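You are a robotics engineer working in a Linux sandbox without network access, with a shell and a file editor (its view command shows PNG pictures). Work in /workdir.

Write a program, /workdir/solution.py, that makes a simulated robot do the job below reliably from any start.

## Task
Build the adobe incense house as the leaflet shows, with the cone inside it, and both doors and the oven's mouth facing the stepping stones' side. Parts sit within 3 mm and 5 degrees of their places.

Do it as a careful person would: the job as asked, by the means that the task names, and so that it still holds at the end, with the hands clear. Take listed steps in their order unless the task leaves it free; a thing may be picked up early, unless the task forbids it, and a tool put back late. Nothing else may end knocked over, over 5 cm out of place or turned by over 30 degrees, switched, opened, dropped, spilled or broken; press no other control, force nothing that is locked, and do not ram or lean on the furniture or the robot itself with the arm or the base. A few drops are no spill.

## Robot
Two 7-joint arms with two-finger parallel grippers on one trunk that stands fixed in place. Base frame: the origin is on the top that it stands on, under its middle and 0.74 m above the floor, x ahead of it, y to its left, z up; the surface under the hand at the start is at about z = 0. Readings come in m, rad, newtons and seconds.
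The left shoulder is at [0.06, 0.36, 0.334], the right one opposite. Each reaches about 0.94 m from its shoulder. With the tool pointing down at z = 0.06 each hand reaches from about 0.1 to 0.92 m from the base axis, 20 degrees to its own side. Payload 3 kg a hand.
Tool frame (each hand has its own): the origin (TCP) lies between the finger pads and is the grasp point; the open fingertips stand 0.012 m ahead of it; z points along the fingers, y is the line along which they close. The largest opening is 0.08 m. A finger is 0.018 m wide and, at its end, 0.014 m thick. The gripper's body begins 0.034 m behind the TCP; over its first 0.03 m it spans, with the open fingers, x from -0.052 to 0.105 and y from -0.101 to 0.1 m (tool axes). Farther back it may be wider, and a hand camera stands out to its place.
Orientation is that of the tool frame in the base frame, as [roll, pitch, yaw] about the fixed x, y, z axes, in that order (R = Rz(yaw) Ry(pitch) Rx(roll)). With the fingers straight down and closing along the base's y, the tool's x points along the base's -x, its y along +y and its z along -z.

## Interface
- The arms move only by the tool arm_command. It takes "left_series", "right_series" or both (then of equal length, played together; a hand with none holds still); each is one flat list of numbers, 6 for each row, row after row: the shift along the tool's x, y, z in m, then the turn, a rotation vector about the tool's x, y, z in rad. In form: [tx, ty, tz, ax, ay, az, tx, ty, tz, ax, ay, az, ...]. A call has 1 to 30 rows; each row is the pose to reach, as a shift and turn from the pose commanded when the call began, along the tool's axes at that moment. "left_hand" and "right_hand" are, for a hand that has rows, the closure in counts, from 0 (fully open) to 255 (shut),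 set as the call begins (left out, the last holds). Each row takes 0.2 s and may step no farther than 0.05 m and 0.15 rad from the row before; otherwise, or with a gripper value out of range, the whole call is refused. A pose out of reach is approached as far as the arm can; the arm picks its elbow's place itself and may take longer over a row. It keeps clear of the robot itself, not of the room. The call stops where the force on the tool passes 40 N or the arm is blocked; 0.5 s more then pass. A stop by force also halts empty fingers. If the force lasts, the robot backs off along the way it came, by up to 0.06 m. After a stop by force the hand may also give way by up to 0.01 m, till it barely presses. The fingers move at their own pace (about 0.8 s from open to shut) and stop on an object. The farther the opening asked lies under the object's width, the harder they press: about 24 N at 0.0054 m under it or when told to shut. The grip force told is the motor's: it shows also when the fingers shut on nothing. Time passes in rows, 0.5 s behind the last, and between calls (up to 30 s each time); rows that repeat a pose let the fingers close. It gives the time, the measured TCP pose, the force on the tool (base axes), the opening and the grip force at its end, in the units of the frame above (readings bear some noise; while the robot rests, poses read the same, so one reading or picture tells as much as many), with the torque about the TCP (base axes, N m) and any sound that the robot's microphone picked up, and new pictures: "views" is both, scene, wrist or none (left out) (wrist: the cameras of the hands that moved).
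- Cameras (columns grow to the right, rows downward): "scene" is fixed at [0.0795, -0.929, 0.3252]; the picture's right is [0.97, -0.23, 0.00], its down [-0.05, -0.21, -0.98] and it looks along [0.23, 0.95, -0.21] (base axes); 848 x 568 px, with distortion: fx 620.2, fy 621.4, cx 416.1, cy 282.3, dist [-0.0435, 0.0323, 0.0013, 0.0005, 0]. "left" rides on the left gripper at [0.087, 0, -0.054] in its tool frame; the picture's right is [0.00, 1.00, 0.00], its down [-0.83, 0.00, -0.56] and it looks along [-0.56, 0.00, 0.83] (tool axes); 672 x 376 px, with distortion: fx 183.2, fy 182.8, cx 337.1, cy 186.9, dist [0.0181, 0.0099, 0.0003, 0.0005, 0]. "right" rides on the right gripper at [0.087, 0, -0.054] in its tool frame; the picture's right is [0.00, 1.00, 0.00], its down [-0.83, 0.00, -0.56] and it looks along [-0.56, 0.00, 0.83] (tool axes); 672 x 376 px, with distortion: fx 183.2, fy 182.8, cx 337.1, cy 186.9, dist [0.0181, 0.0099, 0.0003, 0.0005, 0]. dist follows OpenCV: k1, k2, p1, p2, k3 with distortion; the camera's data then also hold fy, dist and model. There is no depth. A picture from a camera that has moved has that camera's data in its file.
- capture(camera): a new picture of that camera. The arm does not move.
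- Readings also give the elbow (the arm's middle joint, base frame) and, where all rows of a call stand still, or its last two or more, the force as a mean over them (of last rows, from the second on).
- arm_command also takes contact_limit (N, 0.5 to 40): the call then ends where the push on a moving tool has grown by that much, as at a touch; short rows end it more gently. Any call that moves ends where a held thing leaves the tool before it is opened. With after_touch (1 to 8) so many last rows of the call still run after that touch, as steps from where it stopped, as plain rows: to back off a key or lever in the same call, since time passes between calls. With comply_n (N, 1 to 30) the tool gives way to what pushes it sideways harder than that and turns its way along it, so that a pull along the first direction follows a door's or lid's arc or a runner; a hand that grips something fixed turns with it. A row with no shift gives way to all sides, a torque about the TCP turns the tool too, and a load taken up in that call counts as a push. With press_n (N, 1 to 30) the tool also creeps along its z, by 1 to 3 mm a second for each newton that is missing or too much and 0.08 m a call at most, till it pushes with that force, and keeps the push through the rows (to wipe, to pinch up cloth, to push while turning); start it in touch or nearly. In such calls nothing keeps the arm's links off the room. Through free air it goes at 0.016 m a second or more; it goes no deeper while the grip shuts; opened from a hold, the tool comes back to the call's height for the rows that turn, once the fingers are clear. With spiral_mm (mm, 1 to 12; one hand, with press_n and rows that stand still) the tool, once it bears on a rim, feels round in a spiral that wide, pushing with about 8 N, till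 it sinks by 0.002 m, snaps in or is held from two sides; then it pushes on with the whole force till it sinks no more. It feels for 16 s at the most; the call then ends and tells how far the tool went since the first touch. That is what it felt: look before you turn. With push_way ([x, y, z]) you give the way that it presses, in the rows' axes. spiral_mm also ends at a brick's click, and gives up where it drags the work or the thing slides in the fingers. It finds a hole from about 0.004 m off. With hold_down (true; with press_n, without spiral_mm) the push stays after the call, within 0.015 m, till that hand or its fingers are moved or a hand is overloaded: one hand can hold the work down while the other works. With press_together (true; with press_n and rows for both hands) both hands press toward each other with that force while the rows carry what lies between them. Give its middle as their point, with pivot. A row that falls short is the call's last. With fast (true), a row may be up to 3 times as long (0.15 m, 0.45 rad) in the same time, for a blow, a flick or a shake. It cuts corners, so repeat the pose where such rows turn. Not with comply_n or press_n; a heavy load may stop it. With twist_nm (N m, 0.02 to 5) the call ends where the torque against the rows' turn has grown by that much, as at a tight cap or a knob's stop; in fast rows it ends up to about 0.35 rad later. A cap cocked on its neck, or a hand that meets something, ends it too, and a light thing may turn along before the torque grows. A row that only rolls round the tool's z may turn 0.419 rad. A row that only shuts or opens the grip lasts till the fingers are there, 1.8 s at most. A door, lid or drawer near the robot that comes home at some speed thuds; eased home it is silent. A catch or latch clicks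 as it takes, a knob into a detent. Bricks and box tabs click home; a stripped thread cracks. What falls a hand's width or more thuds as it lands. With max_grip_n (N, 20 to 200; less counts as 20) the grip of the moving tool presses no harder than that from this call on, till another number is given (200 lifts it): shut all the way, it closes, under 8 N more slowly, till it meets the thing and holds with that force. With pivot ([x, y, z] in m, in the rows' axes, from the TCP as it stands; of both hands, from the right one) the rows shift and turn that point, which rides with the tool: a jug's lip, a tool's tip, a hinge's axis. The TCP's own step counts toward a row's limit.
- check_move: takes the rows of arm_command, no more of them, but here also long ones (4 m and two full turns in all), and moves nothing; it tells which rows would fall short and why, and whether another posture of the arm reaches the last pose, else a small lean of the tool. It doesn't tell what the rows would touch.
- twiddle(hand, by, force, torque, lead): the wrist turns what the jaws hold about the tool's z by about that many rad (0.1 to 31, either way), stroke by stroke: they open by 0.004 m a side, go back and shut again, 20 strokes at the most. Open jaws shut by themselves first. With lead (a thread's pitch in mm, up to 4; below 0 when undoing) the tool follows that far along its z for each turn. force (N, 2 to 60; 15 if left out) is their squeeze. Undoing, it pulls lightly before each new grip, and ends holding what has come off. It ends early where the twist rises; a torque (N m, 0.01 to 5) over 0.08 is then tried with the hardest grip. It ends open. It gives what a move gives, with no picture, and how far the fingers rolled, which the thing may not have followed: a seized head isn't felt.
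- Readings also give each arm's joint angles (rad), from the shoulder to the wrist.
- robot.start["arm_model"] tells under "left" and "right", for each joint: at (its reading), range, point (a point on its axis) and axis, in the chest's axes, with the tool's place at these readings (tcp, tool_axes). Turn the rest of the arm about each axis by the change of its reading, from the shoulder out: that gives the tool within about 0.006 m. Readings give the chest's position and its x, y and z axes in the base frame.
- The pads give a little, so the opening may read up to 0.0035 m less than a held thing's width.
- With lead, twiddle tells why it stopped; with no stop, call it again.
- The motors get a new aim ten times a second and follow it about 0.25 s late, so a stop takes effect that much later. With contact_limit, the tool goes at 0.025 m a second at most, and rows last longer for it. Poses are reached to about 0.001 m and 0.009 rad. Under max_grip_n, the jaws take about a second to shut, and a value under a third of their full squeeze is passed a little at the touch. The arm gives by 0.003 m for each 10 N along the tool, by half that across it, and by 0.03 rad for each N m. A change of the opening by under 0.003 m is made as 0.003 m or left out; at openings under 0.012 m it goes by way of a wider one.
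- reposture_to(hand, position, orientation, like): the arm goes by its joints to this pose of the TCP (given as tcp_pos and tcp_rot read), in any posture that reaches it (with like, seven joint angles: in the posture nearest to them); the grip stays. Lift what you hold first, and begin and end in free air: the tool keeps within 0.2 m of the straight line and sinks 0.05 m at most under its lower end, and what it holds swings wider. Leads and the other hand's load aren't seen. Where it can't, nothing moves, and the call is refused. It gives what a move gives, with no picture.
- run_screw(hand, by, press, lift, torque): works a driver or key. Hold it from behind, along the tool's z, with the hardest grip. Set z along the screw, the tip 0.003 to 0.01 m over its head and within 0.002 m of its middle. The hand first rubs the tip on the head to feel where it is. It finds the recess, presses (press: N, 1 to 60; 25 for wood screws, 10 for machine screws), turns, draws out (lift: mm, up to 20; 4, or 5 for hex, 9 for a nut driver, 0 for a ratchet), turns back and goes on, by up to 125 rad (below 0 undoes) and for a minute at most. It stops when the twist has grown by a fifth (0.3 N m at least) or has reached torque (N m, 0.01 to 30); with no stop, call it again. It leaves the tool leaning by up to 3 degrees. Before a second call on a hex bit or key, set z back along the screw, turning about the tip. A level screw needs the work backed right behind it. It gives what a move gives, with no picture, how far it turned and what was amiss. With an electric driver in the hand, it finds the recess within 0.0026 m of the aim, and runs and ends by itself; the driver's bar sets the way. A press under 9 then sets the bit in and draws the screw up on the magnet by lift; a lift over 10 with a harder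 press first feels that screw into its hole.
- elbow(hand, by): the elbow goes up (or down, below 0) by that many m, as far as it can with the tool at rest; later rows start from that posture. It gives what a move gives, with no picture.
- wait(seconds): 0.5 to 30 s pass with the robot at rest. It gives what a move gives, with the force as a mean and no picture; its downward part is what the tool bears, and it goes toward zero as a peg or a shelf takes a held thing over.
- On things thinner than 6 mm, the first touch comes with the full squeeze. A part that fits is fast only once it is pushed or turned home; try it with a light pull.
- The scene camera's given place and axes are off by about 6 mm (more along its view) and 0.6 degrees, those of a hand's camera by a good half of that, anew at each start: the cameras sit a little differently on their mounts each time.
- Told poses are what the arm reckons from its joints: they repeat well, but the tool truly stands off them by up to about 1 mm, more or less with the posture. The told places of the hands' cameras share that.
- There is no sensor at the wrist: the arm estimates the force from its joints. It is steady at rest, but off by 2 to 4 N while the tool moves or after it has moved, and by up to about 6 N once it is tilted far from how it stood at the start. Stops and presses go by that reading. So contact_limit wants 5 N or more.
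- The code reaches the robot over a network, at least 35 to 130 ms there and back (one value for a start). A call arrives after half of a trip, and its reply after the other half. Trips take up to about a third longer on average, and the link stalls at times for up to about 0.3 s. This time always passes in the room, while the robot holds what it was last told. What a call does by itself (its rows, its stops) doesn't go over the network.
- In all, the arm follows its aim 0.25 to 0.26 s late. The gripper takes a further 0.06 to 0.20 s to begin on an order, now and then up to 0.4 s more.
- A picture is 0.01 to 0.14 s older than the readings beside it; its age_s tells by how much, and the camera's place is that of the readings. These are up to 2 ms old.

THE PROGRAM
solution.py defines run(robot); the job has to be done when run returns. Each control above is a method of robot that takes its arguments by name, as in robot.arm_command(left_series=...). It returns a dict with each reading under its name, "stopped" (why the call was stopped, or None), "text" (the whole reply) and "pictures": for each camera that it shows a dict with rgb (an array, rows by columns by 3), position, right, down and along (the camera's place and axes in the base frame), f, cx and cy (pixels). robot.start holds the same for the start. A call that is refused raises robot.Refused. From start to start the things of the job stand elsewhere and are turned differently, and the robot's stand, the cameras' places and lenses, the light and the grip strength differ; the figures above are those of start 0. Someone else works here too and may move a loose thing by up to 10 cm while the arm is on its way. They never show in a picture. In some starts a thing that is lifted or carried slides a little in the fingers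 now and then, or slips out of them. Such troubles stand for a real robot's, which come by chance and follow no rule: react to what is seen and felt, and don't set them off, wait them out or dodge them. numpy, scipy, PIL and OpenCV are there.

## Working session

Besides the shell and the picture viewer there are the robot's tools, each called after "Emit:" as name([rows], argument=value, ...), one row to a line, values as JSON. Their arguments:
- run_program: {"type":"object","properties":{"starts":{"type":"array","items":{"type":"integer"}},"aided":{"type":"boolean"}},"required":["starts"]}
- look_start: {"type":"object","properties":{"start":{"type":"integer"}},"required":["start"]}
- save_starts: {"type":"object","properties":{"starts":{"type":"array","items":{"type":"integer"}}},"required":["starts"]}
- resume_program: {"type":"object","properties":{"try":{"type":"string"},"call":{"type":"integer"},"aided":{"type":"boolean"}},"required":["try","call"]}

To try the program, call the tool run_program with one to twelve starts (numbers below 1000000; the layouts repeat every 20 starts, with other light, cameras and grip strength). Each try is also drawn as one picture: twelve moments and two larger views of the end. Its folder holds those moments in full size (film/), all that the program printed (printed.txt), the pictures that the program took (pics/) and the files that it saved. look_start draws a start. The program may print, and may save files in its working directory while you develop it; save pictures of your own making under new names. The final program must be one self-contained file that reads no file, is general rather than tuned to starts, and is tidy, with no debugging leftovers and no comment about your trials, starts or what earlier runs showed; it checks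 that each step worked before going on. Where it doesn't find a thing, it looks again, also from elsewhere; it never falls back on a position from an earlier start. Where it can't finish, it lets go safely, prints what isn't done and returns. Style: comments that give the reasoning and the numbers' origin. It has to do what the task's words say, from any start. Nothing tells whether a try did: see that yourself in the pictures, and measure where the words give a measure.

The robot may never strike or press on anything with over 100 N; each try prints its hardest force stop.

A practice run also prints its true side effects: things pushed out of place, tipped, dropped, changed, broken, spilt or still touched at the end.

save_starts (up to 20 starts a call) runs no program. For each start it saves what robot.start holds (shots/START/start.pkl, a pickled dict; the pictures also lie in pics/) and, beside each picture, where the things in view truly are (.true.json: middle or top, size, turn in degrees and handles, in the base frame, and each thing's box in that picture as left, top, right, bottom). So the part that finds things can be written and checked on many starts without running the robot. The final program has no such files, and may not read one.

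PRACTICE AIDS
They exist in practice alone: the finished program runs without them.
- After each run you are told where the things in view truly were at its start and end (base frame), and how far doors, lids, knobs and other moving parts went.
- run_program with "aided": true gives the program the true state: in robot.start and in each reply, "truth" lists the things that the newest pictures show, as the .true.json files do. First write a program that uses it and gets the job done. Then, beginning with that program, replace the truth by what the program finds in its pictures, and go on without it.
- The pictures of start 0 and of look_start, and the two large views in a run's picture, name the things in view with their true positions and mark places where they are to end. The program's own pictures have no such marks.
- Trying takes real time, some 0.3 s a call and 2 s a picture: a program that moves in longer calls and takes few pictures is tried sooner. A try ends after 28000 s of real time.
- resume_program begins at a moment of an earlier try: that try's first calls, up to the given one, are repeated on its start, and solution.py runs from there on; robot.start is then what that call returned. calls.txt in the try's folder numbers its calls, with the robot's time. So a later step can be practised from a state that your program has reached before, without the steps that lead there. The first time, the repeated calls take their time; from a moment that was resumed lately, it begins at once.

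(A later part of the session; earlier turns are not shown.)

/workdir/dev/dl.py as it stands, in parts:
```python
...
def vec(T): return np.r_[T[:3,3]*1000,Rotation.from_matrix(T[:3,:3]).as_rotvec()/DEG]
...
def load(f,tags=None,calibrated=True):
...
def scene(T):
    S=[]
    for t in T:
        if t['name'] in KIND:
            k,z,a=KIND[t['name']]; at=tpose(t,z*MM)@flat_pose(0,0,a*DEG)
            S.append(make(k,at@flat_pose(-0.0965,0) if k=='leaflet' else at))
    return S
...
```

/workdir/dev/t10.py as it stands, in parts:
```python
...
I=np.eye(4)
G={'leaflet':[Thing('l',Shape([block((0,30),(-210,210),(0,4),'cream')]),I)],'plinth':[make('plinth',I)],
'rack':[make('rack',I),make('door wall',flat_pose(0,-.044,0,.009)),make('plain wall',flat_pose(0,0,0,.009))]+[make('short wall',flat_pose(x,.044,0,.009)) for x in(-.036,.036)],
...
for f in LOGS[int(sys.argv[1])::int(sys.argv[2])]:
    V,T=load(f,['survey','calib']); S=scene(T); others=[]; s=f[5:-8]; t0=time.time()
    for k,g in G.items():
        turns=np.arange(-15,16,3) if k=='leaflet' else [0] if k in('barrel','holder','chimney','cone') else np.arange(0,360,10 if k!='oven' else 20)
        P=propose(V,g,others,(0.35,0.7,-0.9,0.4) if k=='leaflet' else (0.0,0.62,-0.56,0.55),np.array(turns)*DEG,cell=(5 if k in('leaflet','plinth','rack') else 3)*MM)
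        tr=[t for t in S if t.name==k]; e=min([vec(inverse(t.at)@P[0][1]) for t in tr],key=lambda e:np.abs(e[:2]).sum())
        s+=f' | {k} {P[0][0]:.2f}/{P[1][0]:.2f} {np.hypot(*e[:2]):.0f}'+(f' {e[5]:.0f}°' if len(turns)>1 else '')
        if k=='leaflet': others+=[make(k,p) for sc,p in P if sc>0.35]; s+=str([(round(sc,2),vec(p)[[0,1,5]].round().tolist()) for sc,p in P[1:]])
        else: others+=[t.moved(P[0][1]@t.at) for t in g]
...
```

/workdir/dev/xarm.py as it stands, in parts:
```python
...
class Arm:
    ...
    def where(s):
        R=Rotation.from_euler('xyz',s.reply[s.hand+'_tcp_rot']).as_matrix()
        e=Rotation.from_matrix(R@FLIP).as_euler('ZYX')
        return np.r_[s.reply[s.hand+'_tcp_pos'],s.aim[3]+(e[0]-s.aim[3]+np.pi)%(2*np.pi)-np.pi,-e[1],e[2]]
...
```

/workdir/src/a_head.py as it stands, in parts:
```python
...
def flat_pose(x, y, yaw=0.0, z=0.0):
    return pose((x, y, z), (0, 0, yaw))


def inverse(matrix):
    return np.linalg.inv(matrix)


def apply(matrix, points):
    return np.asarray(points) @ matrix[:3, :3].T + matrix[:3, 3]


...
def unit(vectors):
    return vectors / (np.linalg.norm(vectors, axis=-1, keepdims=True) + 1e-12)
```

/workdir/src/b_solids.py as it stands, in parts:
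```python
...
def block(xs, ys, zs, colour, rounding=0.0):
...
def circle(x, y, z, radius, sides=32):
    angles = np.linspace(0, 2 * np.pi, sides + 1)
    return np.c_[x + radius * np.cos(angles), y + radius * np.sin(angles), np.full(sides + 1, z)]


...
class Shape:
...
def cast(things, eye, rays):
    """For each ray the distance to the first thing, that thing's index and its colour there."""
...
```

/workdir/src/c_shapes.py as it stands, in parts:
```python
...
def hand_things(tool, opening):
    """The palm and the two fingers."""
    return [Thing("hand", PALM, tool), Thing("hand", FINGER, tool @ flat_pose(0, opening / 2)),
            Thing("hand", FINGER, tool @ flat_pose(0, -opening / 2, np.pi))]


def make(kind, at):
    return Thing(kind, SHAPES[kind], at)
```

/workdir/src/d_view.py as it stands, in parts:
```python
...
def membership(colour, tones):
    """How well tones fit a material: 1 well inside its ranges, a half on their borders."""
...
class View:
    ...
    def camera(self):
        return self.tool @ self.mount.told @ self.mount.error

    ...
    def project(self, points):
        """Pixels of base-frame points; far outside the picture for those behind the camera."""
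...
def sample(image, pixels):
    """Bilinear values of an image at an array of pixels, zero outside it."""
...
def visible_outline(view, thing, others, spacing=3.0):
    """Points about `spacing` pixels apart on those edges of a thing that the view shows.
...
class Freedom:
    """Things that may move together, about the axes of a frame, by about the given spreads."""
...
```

```bash
cat /tmp/o1 /tmp/o2; top -bn1 | head -12
```

```text
007_start13 | leaflet 0.64/0.44 7 0°[((0.44), [695.0, -235.0, 15.0]), ((0.44), [695.0, 75.0, -12.0])] | plinth 0.90/0.43 1 1° | rack 0.58/0.25 2 -0° | board 0.68/0.27 1 -1° | barrel 0.75/0.58 3 | roof 0.72/0.37 2 -177° | room 0.76/0.41 1 176° | cactus 0.67/0.15 1 177° | oven 0.76/0.67 4 135° | holder 0.93/0.36 1 | chimney 0.67/0.64 4 | cone 0.80/0.21 1 82
007_start2 | leaflet 0.68/0.64 62 9°[((0.64), [675.0, 10.0, 0.0]), ((0.54), [565.0, -435.0, 15.0])] | plinth 0.85/0.46 0 2° | rack 0.61/0.23 2 1° | board 0.61/0.27 1 -178° | barrel 0.66/0.61 1 | roof 0.69/0.36 1 178° | room 0.76/0.53 3 6° | cactus 0.71/0.27 1 10° | oven 0.73/0.68 1 -9° | holder 0.91/0.16 1 | chimney 0.86/0.78 1 | cone 0.94/0.19 1 79
008_start0 | leaflet 0.73/0.59 3 0°[((0.59), [685.0, -155.0, 15.0]), ((0.54), [695.0, 70.0, -3.0])] | plinth 0.84/0.43 1 2° | rack 0.64/0.17 4 1° | board 0.64/0.25 2 -3° | barrel 0.70/0.63 669 | roof 0.60/0.34 5 2° | room 0.80/0.27 1 5° | cactus 0.74/0.20 1 -0° | oven 0.83/0.64 1 14° | holder 0.92/0.55 1 | chimney 0.89/0.67 1 | cone 0.83/0.20 1 80
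008_start4 | leaflet 0.70/0.59 7 0°[((0.59), [675.0, 145.0, -6.0]), ((0.58), [695.0, -150.0, -3.0])] | plinth 0.81/0.36 1 -3° | rack 0.64/0.17 0 -2° | board 0.58/0.25 2 176° | barrel 0.66/0.64 467 | roof 0.79/0.35 1 1° | room 0.81/0.19 2 -178° | cactus 0.67/0.33 1 -2° | oven 0.83/0.62 2 -12° | holder 0.93/0.58 1 | chimney 0.80/0.68 1 | cone 0.89/0.28 0 79
009_start23 | leaflet 0.69/0.43 92 -1°[((0.43), [535.0, -655.0, 0.0]), ((0.42), [675.0, 105.0, -15.0])] | plinth 0.78/0.36 2 4° | rack 0.62/0.22 4 -2° | board 0.67/0.33 4 2° | barrel 0.77/0.62 3 | roof 0.69/0.31 2 -2° | room 0.75/0.46 1 -6° | cactus 0.69/0.17 1 1° | oven 0.82/0.62 1 22° | holder 0.92/0.38 2 | chimney 0.77/0.77 2 | cone 0.83/0.26 1 79
009_start26 | leaflet 0.69/0.52 10 0°[((0.52), [535.0, -620.0, 0.0]), ((0.46), [545.0, 235.0, -3.0])] | plinth 0.77/0.44 2 -4° | rack 0.58/0.16 2 -4° | board 0.56/0.26 5 -176° | barrel 0.80/0.55 1 | roof 0.73/0.27 1 1° | room 0.79/0.21 1 0° | cactus 0.66/0.34 1 170° | oven 0.84/0.67 0 -19° | holder 0.88/0.64 1 | chimney 0.74/0.71 2 | cone 0.80/0.24 1 80
009_start29 | leaflet 0.74/0.45 3 -1°[((0.45), [535.0, -720.0, 0.0]), ((0.43), [695.0, -245.0, 15.0])] | plinth 0.87/0.39 2 0° | rack 0.61/0.22 3 -1° | board 0.65/0.25 3 4° | barrel 0.61/0.56 602 | roof 0.68/0.37 1 1° | room 0.72/0.47 0 -2° | cactus 0.72/0.14 1 2° | oven 0.74/0.66 0 10° | holder 0.94/0.37 1 | chimney 0.87/0.67 1 | cone 0.79/0.21 1 79
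007_start14 | leaflet 0.73/0.53 6 0°[((0.53), [535.0, -620.0, 0.0]), ((0.46), [635.0, -180.0, 3.0])] | plinth 0.87/0.38 2 1° | rack 0.58/0.17 2 4° | board 0.63/0.26 0 1° | barrel 0.71/0.70 3 | roof 0.74/0.33 3 -0° | room 0.80/0.21 2 6° | cactus 0.60/0.36 1 -175° | oven 0.79/0.64 4 30° | holder 0.95/0.58 1 | chimney 0.93/0.63 4 | cone 0.83/0.26 2 80
007_start7 | leaflet 0.72/0.45 6 0°[((0.45), [695.0, -245.0, 15.0]), ((0.45), [535.0, -665.0, 0.0])] | plinth 0.75/0.34 3 -4° | rack 0.63/0.28 2 -2° | board 0.63/0.24 1 0° | barrel 0.76/0.59 3 | roof 0.73/0.31 1 -5° | room 0.77/0.49 1 -3° | cactus 0.68/0.20 1 -176° | oven 0.82/0.63 2 -32° | holder 0.95/0.44 0 | chimney 0.85/0.62 1 | cone 0.81/0.21 2 79
008_start10 | leaflet 0.70/0.53 3 1°[((0.53), [535.0, -620.0, 0.0]), ((0.48), [640.0, -190.0, 3.0])] | plinth 0.85/0.39 2 2° | rack 0.60/0.18 2 3° | board 0.64/0.24 3 -3° | barrel 0.68/0.58 587 | roof 0.66/0.34 5 -176° | room 0.70/0.16 2 -4° | cactus 0.66/0.32 1 1° | oven 0.82/0.63 1 -1° | holder 0.90/0.58 1 | chimney 0.85/0.59 2 | cone 0.85/0.19 1 80
009_start21 | leaflet 0.72/0.52 4 1°[((0.52), [535.0, -620.0, 0.0]), ((0.45), [645.0, 230.0, -6.0])] | plinth 0.86/0.38 2 -1° | rack 0.63/0.21 0 -0° | board 0.63/0.25 3 -0° | barrel 0.67/0.56 3 | roof 0.58/0.32 6 -168° | room 0.78/0.14 1 6° | cactus 0.69/0.32 1 2° | oven 0.83/0.63 2 -26° | holder 0.94/0.60 1 | chimney 0.88/0.63 1 | cone 0.89/0.18 1 80
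009_start25 | leaflet 0.74/0.51 5 -1°[((0.51), [535.0, -620.0, 0.0]), ((0.45), [695.0, -160.0, 12.0])] | plinth 0.85/0.43 2 2° | rack 0.57/0.21 2 -4° | board 0.61/0.27 2 -2° | barrel 0.73/0.66 213 | roof 0.69/0.38 4 -1° | room 0.78/0.22 1 -7° | cactus 0.63/0.30 2 10° | oven 0.88/0.62 1 19° | holder 0.94/0.55 1 | chimney 0.92/0.62 2 | cone 0.82/0.25 1 80
009_start28 | leaflet 0.77/0.52 2 0°[((0.52), [535.0, -620.0, 0.0]), ((0.5), [695.0, 85.0, 6.0])] | plinth 0.88/0.40 2 1° | rack 0.62/0.19 4 -1° | board 0.63/0.25 0 -175° | barrel 0.64/0.56 199 | roof 0.70/0.32 3 2° | room 0.72/0.18 2 0° | cactus 0.68/0.33 1 -4° | oven 0.86/0.60 1 -55° | holder 0.91/0.57 1 | chimney 0.87/0.59 2 | cone 0.78/0.19 1 80
009_start31 | leaflet 0.71/0.51 4 0°[((0.51), [620.0, 165.0, 9.0]), ((0.43), [535.0, -715.0, 0.0])] | plinth 0.77/0.32 2 -4° | rack 0.57/0.30 3 5° | board 0.62/0.23 4 2° | barrel 0.57/0.57 604 | roof 0.73/0.31 1 -2° | room 0.78/0.48 1 5° | cactus 0.66/0.15 0 3° | oven 0.83/0.63 1 -4° | holder 0.94/0.43 0 | chimney 0.85/0.71 1 | cone 0.81/0.16 2 79
top - 00:39:47 up  1:01,  0 users,  load average: 2.30, 1.92, 1.19
Tasks: 85 total, 3 running, 82 sleep, 0 d-sleep, 0 stopped, 0 zombie
%Cpu(s):100.0 us,  0.0 sy,  0.0 ni,  0.0 id,  0.0 wa,  0.0 hi,  0.0 si,  0.0 st 
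MiB Mem :   3984.7 total,   2898.2 free,    761.4 used,    543.6 buff/cache     
MiB Swap:      0.0 total,      0.0 free,      0.0 used.   3223.4 avail Mem 

  PID USER      PR  NI    VIRT    RES    SHR S  %CPU  %MEM     TIME+ COMMAND
 2367 agent     20   0  629020 256356  51640 R 103.4   6.3   9:54.61 python3.13
 2366 agent     20   0  630764 257100  51668 R  98.5   6.3   9:53.67 python3.13
    1 root      10 -10   62384  11400   9008 S   0.0   0.3   0:11.13 process_a+
    2 root      20   0       0      0      0 S   0.0   0.0   0:00.00 kthreadd
    3 root      20   0       0      0      0 S   0.0   0.0   0:00.00 pool_work+
```

```bash
cd /workdir && kill -- -$(cat /tmp/bash_jobs.1000/c0a9bbcf735c/pid) 2>/dev/null; cat > src/e_find.py <<'E'


# ----------------------------------------------------------------------------
# Finding things
# ----------------------------------------------------------------------------

class Overview:
    """A view redrawn without distortion, so that a level plane maps to it by a homography."""

    def __init__(self, view):
        self.view = view
        self.lens = np.array([[view.focal[0], 0, view.middle[0]], [0, view.focal[1], view.middle[1]], [0, 0, 1]])
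        self.size = view.rgb.shape[1::-1]
        self.tones = cv2.undistort(view.tones, self.lens, view.distortion)
        self.filled = cv2.undistort(np.ones(view.rgb.shape[:2], np.float32), self.lens, view.distortion) > 0.99
        self.covers = {}

    def cover(self, things):
        """A picture of the height at which each sight line meets one of these things."""
        view, (width, height) = self.view, self.size
        pixels = np.mgrid[:height // 4, :width // 4][::-1].reshape(2, -1).T * 4 + 1.5
        rays = unit(np.c_[(pixels - view.middle) / view.focal, np.ones(len(pixels))]) @ view.camera[:3, :3].T
        depth = np.full(len(rays), np.inf)
        for thing in things + BODY + hand_things(view.tool, view.opening):
            key = id(thing.shape), thing.at.tobytes()
            if key not in self.covers:
                self.covers[key] = cast([thing], view.eye, rays)[0].astype(np.float32)
            depth = np.minimum(depth, self.covers[key])
        heights = np.where(np.isfinite(depth), view.eye[2] + rays[:, 2] * np.minimum(depth, 9), -1)
        heights = ndimage.maximum_filter(np.where(rays[:, 2] < -0.1, heights, 1).reshape(height // 4, width // 4), 3)
        return np.where(self.filled, cv2.resize(heights, self.size, interpolation=cv2.INTER_NEAREST), 1).astype(np.float32)

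    def level(self, image, xs, ys, z, outside):
        """What the image shows at the cells of a level grid."""
        grid = np.array([[xs[1] - xs[0], 0, xs[0]], [0, ys[1] - ys[0], ys[0]], [0, 0, z], [0, 0, 1]])
        homography = self.lens @ inverse(self.view.camera)[:3] @ grid
        return cv2.warpPerspective(image, homography, (len(xs), len(ys)), None,
                                   cv2.INTER_LINEAR | cv2.WARP_INVERSE_MAP, borderValue=outside)


def section(things, z, half, cell):
    """The colours of some things where a level plane cuts them, on a square grid of cells."""
    axis = np.arange(-half, half + 1) * cell
    points = np.stack(np.broadcast_arrays(axis[None], axis[:, None], z), -1)
    colours = np.full(points.shape[:2], "", "U8")
    for thing in things:
        own = apply(inverse(thing.at), points)
        for piece in thing.shape.pieces:
            near = ((own >= piece.points.min(0)) & (own <= piece.points.max(0))).all(-1)
            near[near] = (own[near] @ piece.planes[:, :3].T + piece.planes[:, 3]).max(1) < 0
            colours[near] = piece.colour
    return colours


def propose(overviews, things, others, area, turns, count=3):
    """The likeliest places (score, pose) in an area (x0, x1, y0, y1) for a rigid group of things.

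    A point inside a thing has its colour from every side; a point just beside it has
    another colour from at least one side. Level sections are scored that way at every
    place and turn."""
    points = np.vstack([apply(thing.at, thing.shape.points) for thing in things])
    radius = np.linalg.norm(points[:, :2], axis=1).max()
    cell = 3 * MM if radius < 80 * MM else 5 * MM
    half = int((radius + 10 * MM) / cell) + 1
    xs, ys = (np.arange(low - half * cell, high + half * cell, cell) for low, high in (area[:2], area[2:]))
    covers = [overview.cover(others) for overview in overviews]
    maps, layers = {}, []
    for z in points[:, 2].min() + np.ptp(points[:, 2]) * np.array([0.18, 0.3, 0.65, 0.95]):
        weights = []
        for overview, cover in zip(overviews, covers):
            eye, along = overview.view.eye, overview.view.camera[:3, 2]
            dx, dy, dz = np.float32(xs - eye[0])[None], np.float32(ys - eye[1])[:, None], z - eye[2]
            clear = (overview.level(cover, xs, ys, z, 1) < z) & (dx * along[0] + dy * along[1] + dz * along[2] > 0.01)
            weights.append(clear * 0.3 ** 2 / np.maximum(dx ** 2 + dy ** 2 + dz ** 2, 0.15 ** 2))
        weights = np.float32(weights)
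        # The section is cut three times finer than the grid, so that thin things keep their weight.
        colours = section(things, z, 3 * half + 1, cell / 3)
        for colour in sorted(set(np.unique(colours)) & set(COLOURS)):
            if colour not in maps:
                maps[colour] = [np.float32(membership(colour, overview.tones)) for overview in overviews]
            shares = np.array([overview.level(image, xs, ys, z, 0) for overview, image in zip(overviews, maps[colour])])
            inside = (shares * weights).sum(0) / (weights.sum(0) + 0.15 * np.sqrt(len(overviews)))
            beside = np.where(weights.any(0), 1 - np.where(weights > 0, shares, 1).min(0), 0.7)
            away = ndimage.distance_transform_edt(colours != colour) * cell / 3
            masks = [cv2.blur(np.float32(mask), (3, 3)) for mask in (away == 0, (away > 2 * MM) & (away < 9 * MM))]
            share = (away == 0).sum() / np.isin(colours, list(COLOURS)).sum()
            layers.append((min(1, 0.15 + share), np.float32(inside), np.float32(beside), masks))
    best = np.zeros((len(ys), len(xs)))
    best_turn = np.zeros_like(best)
    for turn in turns:
        matrix = cv2.getRotationMatrix2D((3 * half + 1.0,) * 2, -turn / DEG, 1)
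        total = 0
        for weight, inside, beside, masks in layers:
            kernels = [cv2.warpAffine(mask, matrix, mask.shape)[1::3, 1::3] for mask in masks]
            filled, free = (cv2.filter2D(field, -1, kernel / (kernel.sum() + 1e-6))
                            for field, kernel in zip((inside, beside), kernels))
            total = total + weight * np.log(filled * free + 0.1)
        total = np.exp(total / sum(layer[0] for layer in layers)) - 0.1
        best_turn[total > best] = turn
        best = np.maximum(best, total)
    best = best[half:-half, half:-half].copy()
    found = []
    for _ in range(count):
        row, column = np.unravel_index(best.argmax(), best.shape)
        found.append((best[row, column], flat_pose(xs[column + half], ys[row + half], best_turn[row + half, column + half])))
        cv2.circle(best, (int(column), int(row)), half, 0, -1)
    return found


def colour_match(views, things, others):
    """For each colour of the things: how many pixels should show it, and the share that do."""
    tally = {}
    for view in views:
        pixels = view.project(np.vstack([apply(thing.at, thing.shape.points) for thing in things]))
        low, high = np.maximum(pixels.min(0), 1), np.minimum(pixels.max(0), np.array(view.rgb.shape[1::-1]) - 2)
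        if (high - low).min() < 2:
            continue
        step = max(1.0, np.sqrt(np.prod(high - low) / 2500))
        pixels = np.mgrid[low[0]:high[0]:step, low[1]:high[1]:step].reshape(2, -1).T
        _, index, colours = cast(things + others + BODY + hand_things(view.tool, view.opening), view.eye, view.rays(pixels))
        own = (index >= 0) & (index < len(things))
        for colour in set(colours[own]) & set(COLOURS):
            shares = membership(colour, sample(view.tones, pixels[own & (colours == colour)]))
            tally[colour] = tally.get(colour, 0) + np.array([len(shares), shares.sum()]) * step ** 2
    return {colour: (area, matched / area) for colour, (area, matched) in tally.items()}


def nearest_views(views, things, others, count):
    """The views that show the most of the things' outlines."""
    centre = np.mean([thing.centre for thing in things], axis=0)
    views = [view for view in views if view.inside(view.project(centre), -60)]
    shown = [sum(len(visible_outline(view, thing, others, 6)[0]) for thing in things) for view in views]
    return [views[number] for number in np.argsort(shown)[::-1][:count] if shown[number] > 2]
E
python3 - <<'E'
s=open('/workdir/dev/t10.py').read()
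s=s.replace("""Shape([block((0,30),(-210,210),(0,4),'cream')])""","""Shape([block((-24,24),(-235,235),(0,4),'table'),block((0,25),(-210,210),(0,4),'cream')])""")
s=s.replace("S=scene(T);","S=scene(T); O=[Overview(v) for v in V];").replace("(0.35,0.7,-0.9,0.4)","(0.35,0.62,-0.9,0.4)").replace("propose(V,","propose(O,").replace(",cell=(5 if k in('leaflet','plinth','rack') else 3)*MM","")
s=s.replace("        if k=='leaflet': others","""        if k in('leaflet','barrel','oven','chimney','holder'):
            for sc,p in P[:3 if k in('leaflet','barrel') else 2]:
                t=make(k,p); vs=nearest_views(V,[t],others,5); fr=Freedom([t],t.at,(.02,.02 if k!='leaflet' else .05,0),(0,0,0.1))
                if not vs: continue
                fit(vs,[fr],others,reaches=(6,4,2)); e=min([vec(inverse(u.at)@t.at) for u in tr],key=lambda e:np.abs(e[:2]).sum())
                s+=f' ({sc:.2f} s{fr.support:.2f} e{np.hypot(*e[:2]):.0f})'
        if k=='leaflet': others""").replace("; s+=str([(round(sc,2),vec(p)[[0,1,5]].round().tolist()) for sc,p in P[1:]])","")
s=s.replace("""s+=f' | {k} {P[0][0]:.2f}/{P[1][0]:.2f} {np.hypot(*e[:2]):.0f}'+(f' {e[5]:.0f}°' if len(turns)>1 else '')""","""s+=f' |{k[:4]}' if k in('leaflet','barrel','oven','chimney','holder') else (f' |{k[:4]} {P[0][0]:.2f}/{P[1][0]:.2f} {np.hypot(*e[:2]):.0f}' if P[1][0]>0.6*P[0][0] or np.hypot(*e[:2])>6 else '')""")
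open('/workdir/dev/t10.py','w').write(s)
E
export OMP_NUM_THREADS=1 OPENBLAS_NUM_THREADS=1; (python3 dev/t10.py 0 2 > /tmp/o1 & python3 dev/t10.py 1 2 > /tmp/o2; wait); cat /tmp/o1 /tmp/o2
```

```text
Still running in the background as job /tmp/bash_jobs.1000/2aac579acc0c (pid 2508).
```

```bash
cat /tmp/o1 /tmp/o2; kill -- -$(cat /tmp/bash_jobs.1000/2aac579acc0c/pid); cd /workdir; export OMP_NUM_THREADS=1 OPENBLAS_NUM_THREADS=1; python3 -m cProfile -s tottime dev/t10.py 0 20 | head -30
```

```text
007_start13 |leaf (0.53 s0.84 e2) (0.36 s0.31 e252) (0.34 s0.30 e237) |barr (0.69 s0.80 e0) (0.50 s0.19 e606) (0.41 s0.23 e579) |oven (0.71 s0.86 e1) (0.58 s0.45 e322) |hold (0.86 s1.00 e1) (0.30 s0.40 e833) |chim (0.63 s0.86 e0) (0.58 s0.40 e544) 66
007_start2 |leaf (0.58 s0.68 e8) (0.38 s0.24 e262) (0.34 s0.39 e242) |barr (0.57 s0.22 e571) (0.56 s0.85 e1) (0.51 s0.20 e160) |oven (0.70 s0.77 e2) (0.47 s0.21 e314) |hold (0.85 s1.00 e1) (0.14 s0.09 e28) |chim (0.80 s0.93 e0) (0.56 s0.39 e117) 65
008_start0 |leaf (0.61 s0.85 e2) (0.41 s0.39 e246) (0.35 s0.52 e265) |barr (0.53 s0.89 e0) (0.51 s0.50 e242) (0.50 s0.26 e536) |oven (0.80 s0.81 e2) (0.56 s0.53 e297) |hold (0.85 s1.00 e1) (0.47 s0.45 e852) |chim (0.84 s0.97 e1) (0.61 s0.20 e261) |cone 0.12/0.10 321 65
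008_start4 |leaf (0.59 s0.84 e1) (0.44 s0.32 e238) (0.41 s0.92 e2) |barr (0.56 s0.35 e463) (0.54 s0.32 e477) (0.54 s0.49 e224) |oven (0.75 s0.79 e1) (0.55 s0.50 e108) |hold (0.90 s0.98 e1) (0.52 s0.41 e404) |chim (0.76 s0.96 e1) (0.56 s0.43 e581) 65
009_start23 |leaf (0.59 s0.92 e2) (0.43 s0.30 e238) (0.36 s0.56 e297) |barr (0.69 s0.84 e1) (0.57 s0.38 e586) (0.46 s0.31 e620) |oven (0.75 s0.82 e1) (0.54 s0.41 e440) |hold (0.87 s0.91 e1) (0.31 s0.43 e736) |chim (0.70 s0.95 e1) (0.66 s0.50 e626) 66
009_start26 |leaf (0.52 s0.83 e2) (0.38 s0.38 e251) (0.36 s0.91 e2) |barr (0.74 s0.87 e0) (0.51 s0.31 e531) (0.43 s0.26 e504) |oven (0.79 s0.79 e0) (0.60 s0.49 e396) |hold (0.80 s1.00 e0) (0.58 s0.44 e865) |chim (0.65 s0.95 e0) (0.63 s0.44 e58) 68
009_start29 |leaf (0.58 s0.87 e2) (0.33 s0.34 e250) (0.33 s0.30 e253) |barr (0.58 s0.14 e604) (0.52 s0.82 e1) (0.45 s0.21 e578) |roof 0.63/0.29 6 |oven (0.65 s0.81 e1) (0.58 s0.40 e77) |hold (0.88 s0.90 e0) (0.30 s0.46 e504) |chim (0.82 s0.97 e0) (0.61 s0.45 e586) 73
009_start32 |leaf (0.63 s0.90 e2) (0.43 s0.32 e239) (0.37 s0.48 e260) |barr (0.53 s0.87 e0) (0.53 s0.28 e584) (0.48 s0.22 e616) |oven (0.78 s0.80 e0) (0.56 s0.46 e373) |hold (0.90 s0.95 e0) (0.35 s0.45 e632) |chim (0.83 s0.91 e1) (0.56 s0.36 e709) 66
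007_start14 |leaf (0.57 s0.79 e3) (0.37 s0.88 e646) (0.37 s0.45 e257) |barr (0.67 s0.83 e0) (0.53 s0.16 e527) (0.46 s0.28 e500) |oven (0.71 s0.83 e1) (0.57 s0.44 e85) |hold (0.91 s0.97 e1) (0.53 s0.37 e609) |chim (0.87 s0.84 e1) (0.59 s0.55 e500) 66
007_start7 |leaf (0.55 s0.88 e2) (0.34 s0.62 e290) (0.30 s0.72 e597) |barr (0.71 s0.79 e0) (0.53 s0.24 e604) (0.45 s0.32 e690) |oven (0.79 s0.71 e1) (0.55 s0.42 e320) |hold (0.91 s1.00 e0) (0.36 s0.38 e661) |chim (0.79 s0.94 e0) (0.55 s0.25 e552) 65
008_start10 |leaf (0.50 s0.81 e7) (0.36 s0.93 e638) (0.32 s0.21 e272) |barr (0.55 s0.14 e530) (0.54 s0.89 e1) (0.48 s0.30 e584) |roof 0.55/0.31 9 |oven (0.76 s0.90 e2) (0.56 s0.54 e294) |hold (0.80 s0.99 e1) (0.52 s0.44 e767) |chim (0.82 s0.80 e1) (0.53 s0.49 e564) 66
009_start21 |leaf (0.51 s0.91 e2) (0.37 s0.93 e659) (0.35 s0.15 e307) |barr (0.52 s0.21 e529) (0.43 s0.24 e505) (0.40 s0.31 e581) |roof 0.14/0.05 223 |oven (0.54 s0.48 e252) (0.42 s0.12 e163) |hold (0.88 s1.00 e1) (0.56 s0.46 e723) |chim (0.51 s0.54 e249) (0.46 s0.13 e99) 66
009_start25 |leaf (0.53 s0.84 e3) (0.36 s0.88 e621) (0.35 s0.12 e256) |barr (0.62 s0.82 e1) (0.59 s0.18 e206) (0.53 s0.33 e670) |room 0.14/0.09 393 |oven (0.55 s0.41 e421) (0.52 s0.49 e406) |hold (0.89 s0.88 e1) (0.53 s0.39 e596) |chim (0.84 s0.81 e2) (0.55 s0.21 e85) |cone 0.20/0.16 476 66
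009_start28 |leaf (0.56 s0.77 e11) (0.35 s0.48 e261) (0.35 s0.92 e567) |barr (0.51 s0.23 e530) (0.45 s0.85 e0) (0.42 s0.28 e582) |oven (0.81 s0.81 e1) (0.53 s0.49 e473) |hold (0.83 s0.98 e1) (0.52 s0.40 e891) |chim (0.82 s0.90 e0) (0.54 s0.64 e363) 68
009_start31 |leaf (0.58 s0.88 e2) (0.45 s0.33 e246) (0.29 s0.35 e267) |barr (0.54 s0.32 e604) (0.52 s0.87 e0) (0.44 s0.27 e579) |oven (0.76 s0.86 e0) (0.56 s0.61 e506) |hold (0.89 s1.00 e1) (0.35 s0.48 e731) |chim (0.81 s0.96 e0) (0.64 s0.52 e462) 72
009_start35 |leaf (0.61 s0.78 e1) (0.46 s0.27 e239) (0.43 s0.26 e251) |barr (0.62 s0.90 e0) (0.58 s0.28 e631) (0.53 s0.28 e598) |oven (0.58 s0.52 e203) (0.53 s0.43 e248) |hold (0.80 s0.93 e1) (0.51 s0.50 e704) |chim (0.58 s0.08 e66) (0.57 s0.12 e58) 66
007_start13 |leaf (0.53 s0.84 e2) (0.36 s0.31 e252) (0.34 s0.30 e237) |barr (0.69 s0.80 e0) (0.50 s0.19 e606) (0.41 s0.23 e579) |oven (0.71 s0.86 e1) (0.58 s0.45 e322) |hold (0.86 s1.00 e1) (0.30 s0.40 e833) |chim (0.63 s0.86 e0) (0.58 s0.40 e544) 70
         1659061 function calls (1642955 primitive calls) in 70.679 seconds

   Ordered by: internal time

   ncalls  tottime  percall  cumtime  percall filename:lineno(function)
     2686   58.959    0.022   58.959    0.022 {filter2D}
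       12    1.870    0.156   67.208    5.601 e_find.py:55(propose)
     1908    1.795    0.001    1.795    0.001 {warpPerspective}
      537    1.419    0.003    1.634    0.003 d_view.py:22(membership)
     7144    0.789    0.000    1.075    0.000 b_solids.py:22(hit)
    33906    0.602    0.000    0.602    0.000 {method 'reduce' of 'numpy.ufunc' objects}
     2686    0.518    0.000    0.518    0.000 {warpAffine}
     1362    0.353    0.000    1.819    0.001 b_solids.py:110(cast)
      216    0.251    0.001    1.351    0.006 e_find.py:18(cover)
     6666    0.208    0.000    0.210    0.000 _methods.py:98(_clip)
    30389    0.208    0.000    0.214    0.000 a_head.py:33(apply)
     3264    0.191    0.000    0.388    0.000 d_view.py:90(project)
    16616    0.167    0.000    0.167    0.000 {built-in method numpy.array}
    10743    0.155    0.000    0.317    0.000 _linalg.py:557(inv)
    17295    0.154    0.000    0.154    0.000 {method 'astype' of 'numpy.ndarray' objects}
       36    0.132    0.004    0.132    0.004 {undistort}
    13869    0.119    0.000    0.153    0.000 numeric.py:324(full)
       48    0.119    0.002    0.268    0.006 e_find.py:41(section)
      298    0.098    0.000    1.549    0.005 d_view.py:122(visible_outline)
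     4029    0.090    0.000   59.167    0.015 e_find.py:95(<genexpr>)
       18    0.083    0.005    0.326    0.018 d_view.py:60(measure_tones)
      131    0.076    0.001    0.076    0.001 {method 'sort' of 'numpy.ndarray' objects}
      180    0.066    0.000    0.369    0.002 d_view.py:167(measure_edges)
    10660    0.063    0.000    0.063    0.000 d_view.py:82(camera)
```

```bash
cd /workdir && ls -la runs/009_start21 runs/009_start21/film | head -40; head -c 600 runs/009_start21/calls.txt; df -h . | tail -1; python3 - <<'E'
import pickle
L=pickle.load(open('runs/009_start21/log.pkl','rb'))
r=L[7][2]; print({k:v for k,v in r.items() if k not in('pictures','truth','text')}); print(r['text'][:1500]); print({k:v for k,v in r['pictures']['left'].items() if k!='rgb'})
s=pickle.load(open('shots/0/start.pkl','rb')); print(s['arm_model']['right'])
E
grep -h -A3 "check_move" runs/006_start1/calls.txt | head -5 | cut -c1-400; grep -rh "fall short" runs/*/printed.txt | head -5 | cut -c1-700
```

```text
runs/009_start21:
total 14672
drwxr-xr-x  4 agent agent     4096 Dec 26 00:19 .
drwxr-xr-x 26 agent agent     4096 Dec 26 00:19 ..
-rw-r--r--  1 agent agent      560 Jan  1  1970 calls.txt
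drwxr-xr-x  2 agent agent     4096 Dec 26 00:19 film
-rw-r--r--  1 agent agent  1262976 Jan  1  1970 film.png
-rw-r--r--  1 agent agent 13727521 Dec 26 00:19 log.pkl
drwxr-xr-x  2 agent agent     4096 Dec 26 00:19 pics
-rw-r--r--  1 agent agent        0 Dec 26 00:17 printed.txt
-rw-r--r--  1 agent agent     5983 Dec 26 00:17 solution.py

runs/009_start21/film:
total 2748
drwxr-xr-x 2 agent agent   4096 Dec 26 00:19 .
drwxr-xr-x 4 agent agent   4096 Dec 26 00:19 ..
-rw-r--r-- 1 agent agent 266359 Jan  1  1970 00_0s.png
-rw-r--r-- 1 agent agent 253120 Jan  1  1970 01_7s.png
-rw-r--r-- 1 agent agent 236418 Jan  1  1970 02_13s.png
-rw-r--r-- 1 agent agent 237303 Jan  1  1970 03_19s.png
-rw-r--r-- 1 agent agent 231766 Jan  1  1970 04_27s.png
-rw-r--r-- 1 agent agent 225601 Jan  1  1970 05_37s.png
-rw-r--r-- 1 agent agent 225601 Jan  1  1970 06_37s.png
-rw-r--r-- 1 agent agent 219563 Jan  1  1970 07_42s.png
-rw-r--r-- 1 agent agent 220396 Jan  1  1970 08_49s.png
-rw-r--r-- 1 agent agent 221538 Jan  1  1970 09_58s.png
-rw-r--r-- 1 agent agent 219312 Jan  1  1970 10_69s.png
-rw-r--r-- 1 agent agent 224707 Jan  1  1970 11_70s.png
1 2.5 s arm_command
2 7.4 s arm_command
3 9.8 s arm_command
4 11.3 s arm_command
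5 12.9 s arm_command
6 15.2 s arm_command
7 16.6 s arm_command
8 19.0 s arm_command
9 22.9 s arm_command
10 24.0 s arm_command
11 27.2 s arm_command
12 30.3 s arm_command
13 37.1 s arm_command
14 37.8 s arm_command
15 40.1 s arm_command
16 42.5 s arm_command
17 44.0 s arm_command
18 45.6 s arm_command
19 47.1 s arm_command
20 49.4 s arm_command
21 53.4 s arm_command
22 54.4 s arm_command
23 58.3 s arm_command
24 61.5 s arm_command
25 68.8 s arm_command
26 69.6 s arm_command
/dev/vda        252G  2.1G   80G   3% /
{'stopped': None, 'time_s': 27.2, 'left_tcp_pos': [0.2771, 0.029, 0.0998], 'left_tcp_rot': [3.14, 0.003, 2.264], 'left_wrist_force': [1.0, 1.2, -0.6], 'left_ft_torque': [-0.05, 0.11, -0.04], 'left_grip_width': 0.08, 'left_grip_force': 0.2, 'left_joint angles': [-0.264, 0.215, 1.141, 2.714, -0.548, 0.384, 0.504], 'left_elbow': [0.1769, 0.314, 0.635], 'right_tcp_pos': [0.3802, -0.6602, 0.3595], 'right_tcp_rot': [3.138, 0.004, 2.644], 'right_wrist_force': [-0.5, 0.4, 0.3], 'right_ft_torque': [-0.09, -0.22, 0.05], 'right_grip_width': 0.08, 'right_grip_force': 0.0, 'right_joint angles': [-0.051, -0.443, -0.635, 2.363, -0.278, 1.155, -0.026], 'right_elbow': [-0.0179, -0.4049, 0.6481], "left joints allow a turn about the tool's z of": [4.538, -1.745], 'chest position': [-0.0001, -0.0, 0.3341], 'chest axes': [[1.0, 0.0, 0.0], [0.0, 1.0, 0.0], [0.0, 0.0, 1.0]]}
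time_s: 27.2
left_tcp_pos: [0.2771, 0.029, 0.0998]
left_tcp_rot: [3.14, 0.003, 2.264]
left_wrist_force: [1.0, 1.2, -0.6]
left_ft_torque: [-0.05, 0.11, -0.04]
left_grip_width: 0.08
left_grip_force: 0.2
left_joint angles: [-0.264, 0.215, 1.141, 2.714, -0.548, 0.384, 0.504]
left_elbow: [0.1769, 0.314, 0.635]
right_tcp_pos: [0.3802, -0.6602, 0.3595]
right_tcp_rot: [3.138, 0.004, 2.644]
right_wrist_force: [-0.5, 0.4, 0.3]
right_ft_torque: [-0.09, -0.22, 0.05]
right_grip_width: 0.08
right_grip_force: 0.0
right_joint angles: [-0.051, -0.443, -0.635, 2.363, -0.278, 1.155, -0.026]
right_elbow: [-0.0179, -0.4049, 0.6481]
left joints allow a turn about the tool's z of: [4.538, -1.745]
chest position: [-0.0001, -0.0, 0.3341]
chest axes: [[1.0, 0.0, 0.0], [0.0, 1.0, 0.0], [0.0, 0.0, 1.0]]
{'position': array([0.2201, 0.0956, 0.1536]), 'right': array([0.7687, 0.6397, 0.0026]), 'down': array([ 0.5261, -0.6347,  0.5661]), 'along': array([ 0.3637, -0.4337, -0.8244]), 'f': 183.2, 'cx': 337.1, 'cy': 186.9, 'fy': 182.8, 'dist': array([0.0181, 0.0099, 0.0003, 0.0005, 0.    ]), 'model': 'radial', 'age_s': 0.045}
{'at': [0.05027, 0.0007, 0.01152, 2.18306, -0.0007, 0.95766, 0.06213], 'range': [[-2.86234, 2.86234], [-1.72788, 1.72788], [-2.86234, 2.86234], [0.10472, 3.03687], [-2.86234, 2.86234], [-0.57596, 3.12414], [-3.64774, 2.07694]], 'point': [[0.06, -0.36, 0.0], [0.06, -0.36, 0.0], [0.0602, -0.36, 0.316], [0.1426, -0.3549, 0.316], [0.5034, -0.3326, 0.1626], [0.5034, -0.3326, 0.1626], [0.5913, -0.3272, 0.0556]], 'axis': [[0.0, 0.0, 1.0], [-0.0502, 0.9987, 0.0], [0.0007, 0.0, 1.0], [-0.0617, 0.9981, 0.0], [0.8164, 0.0505, -0.5753], [-0.0621, 0.9981, -0.0006], [0.0003, -0.0006, -1.0]], 'slides': [False, False, False, False, False, False, False], 'tcp': [0.5913, -0.3272, -0.0444], 'tool_axes':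 [[-1.0, 0.0, -0.0003], [0.0, 1.0, -0.0006], [0.0003, -0.0006, -1.0]]}
3 6.3 s check_move
4 10.2 s arm_command
5 10.3 s check_move
6 14.3 s arm_command
7 14.5 s check_move
{'stopped': None, 'text': 'left hand would fall short: row 5, 6, 7 (row 5: joint 7 at its end (1 is at the shoulder); short by 0.002 m and 1.047 rad; another posture of the arm reaches the last pose)', 'left hand would fall short': 'row 5, 6, 7 (row 5: joint 7 at its end (1 is at the shoulder); short by 0.002 m and 1.047 rad; another posture of the arm reaches the last pose)', 'pictures': {}}
{'stopped': None, 'text': 'left hand would fall short: row 3, 4 (row 3: joint 5, 6 at its end (1 is at the shoulder); short by 0.006 m and 0.524 rad; another posture of the arm reaches the last pose)', 'left hand would fall short': 'row 3, 4 (row 3: joint 5, 6 at its end (1 is at the shoulder); short by 0.006 m and 0.524 rad; another posture of the arm reaches the last pose)', 'pictures': {}}
{'stopped': None, 'text': 'left hand would fall short: row 5, 6, 7 (row 5: joint 5, 6 at its end (1 is at the shoulder); short by 0.004 m and 2.915 rad; another posture of the arm reaches the last pose)', 'left hand would fall short': 'row 5, 6, 7 (row 5: joint 5, 6 at its end (1 is at the shoulder); short by 0.004 m and 2.915 rad; another posture of the arm reaches the last pose)', 'pictures': {}}
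{'stopped': None, 'text': 'left hand would fall short: row 5, 6 (row 5: joint 5, 6 at its end (1 is at the shoulder); short by 0.007 m and 2.391 rad; another posture of the arm reaches the last pose)', 'left hand would fall short': 'row 5, 6 (row 5: joint 5, 6 at its end (1 is at the shoulder); short by 0.007 m and 2.391 rad; another posture of the arm reaches the last pose)', 'pictures': {}}
{'stopped': None, 'text': "left hand would fall short: row 5 (row 5: the arm would meet the robot's body; short by 0.059 m and 4.643 rad; another posture of the arm reaches the last pose)", 'left hand would fall short': "row 5 (row 5: the arm would meet the robot's body; short by 0.059 m and 4.643 rad; another posture of the arm reaches the last pose)", 'pictures': {}}
```

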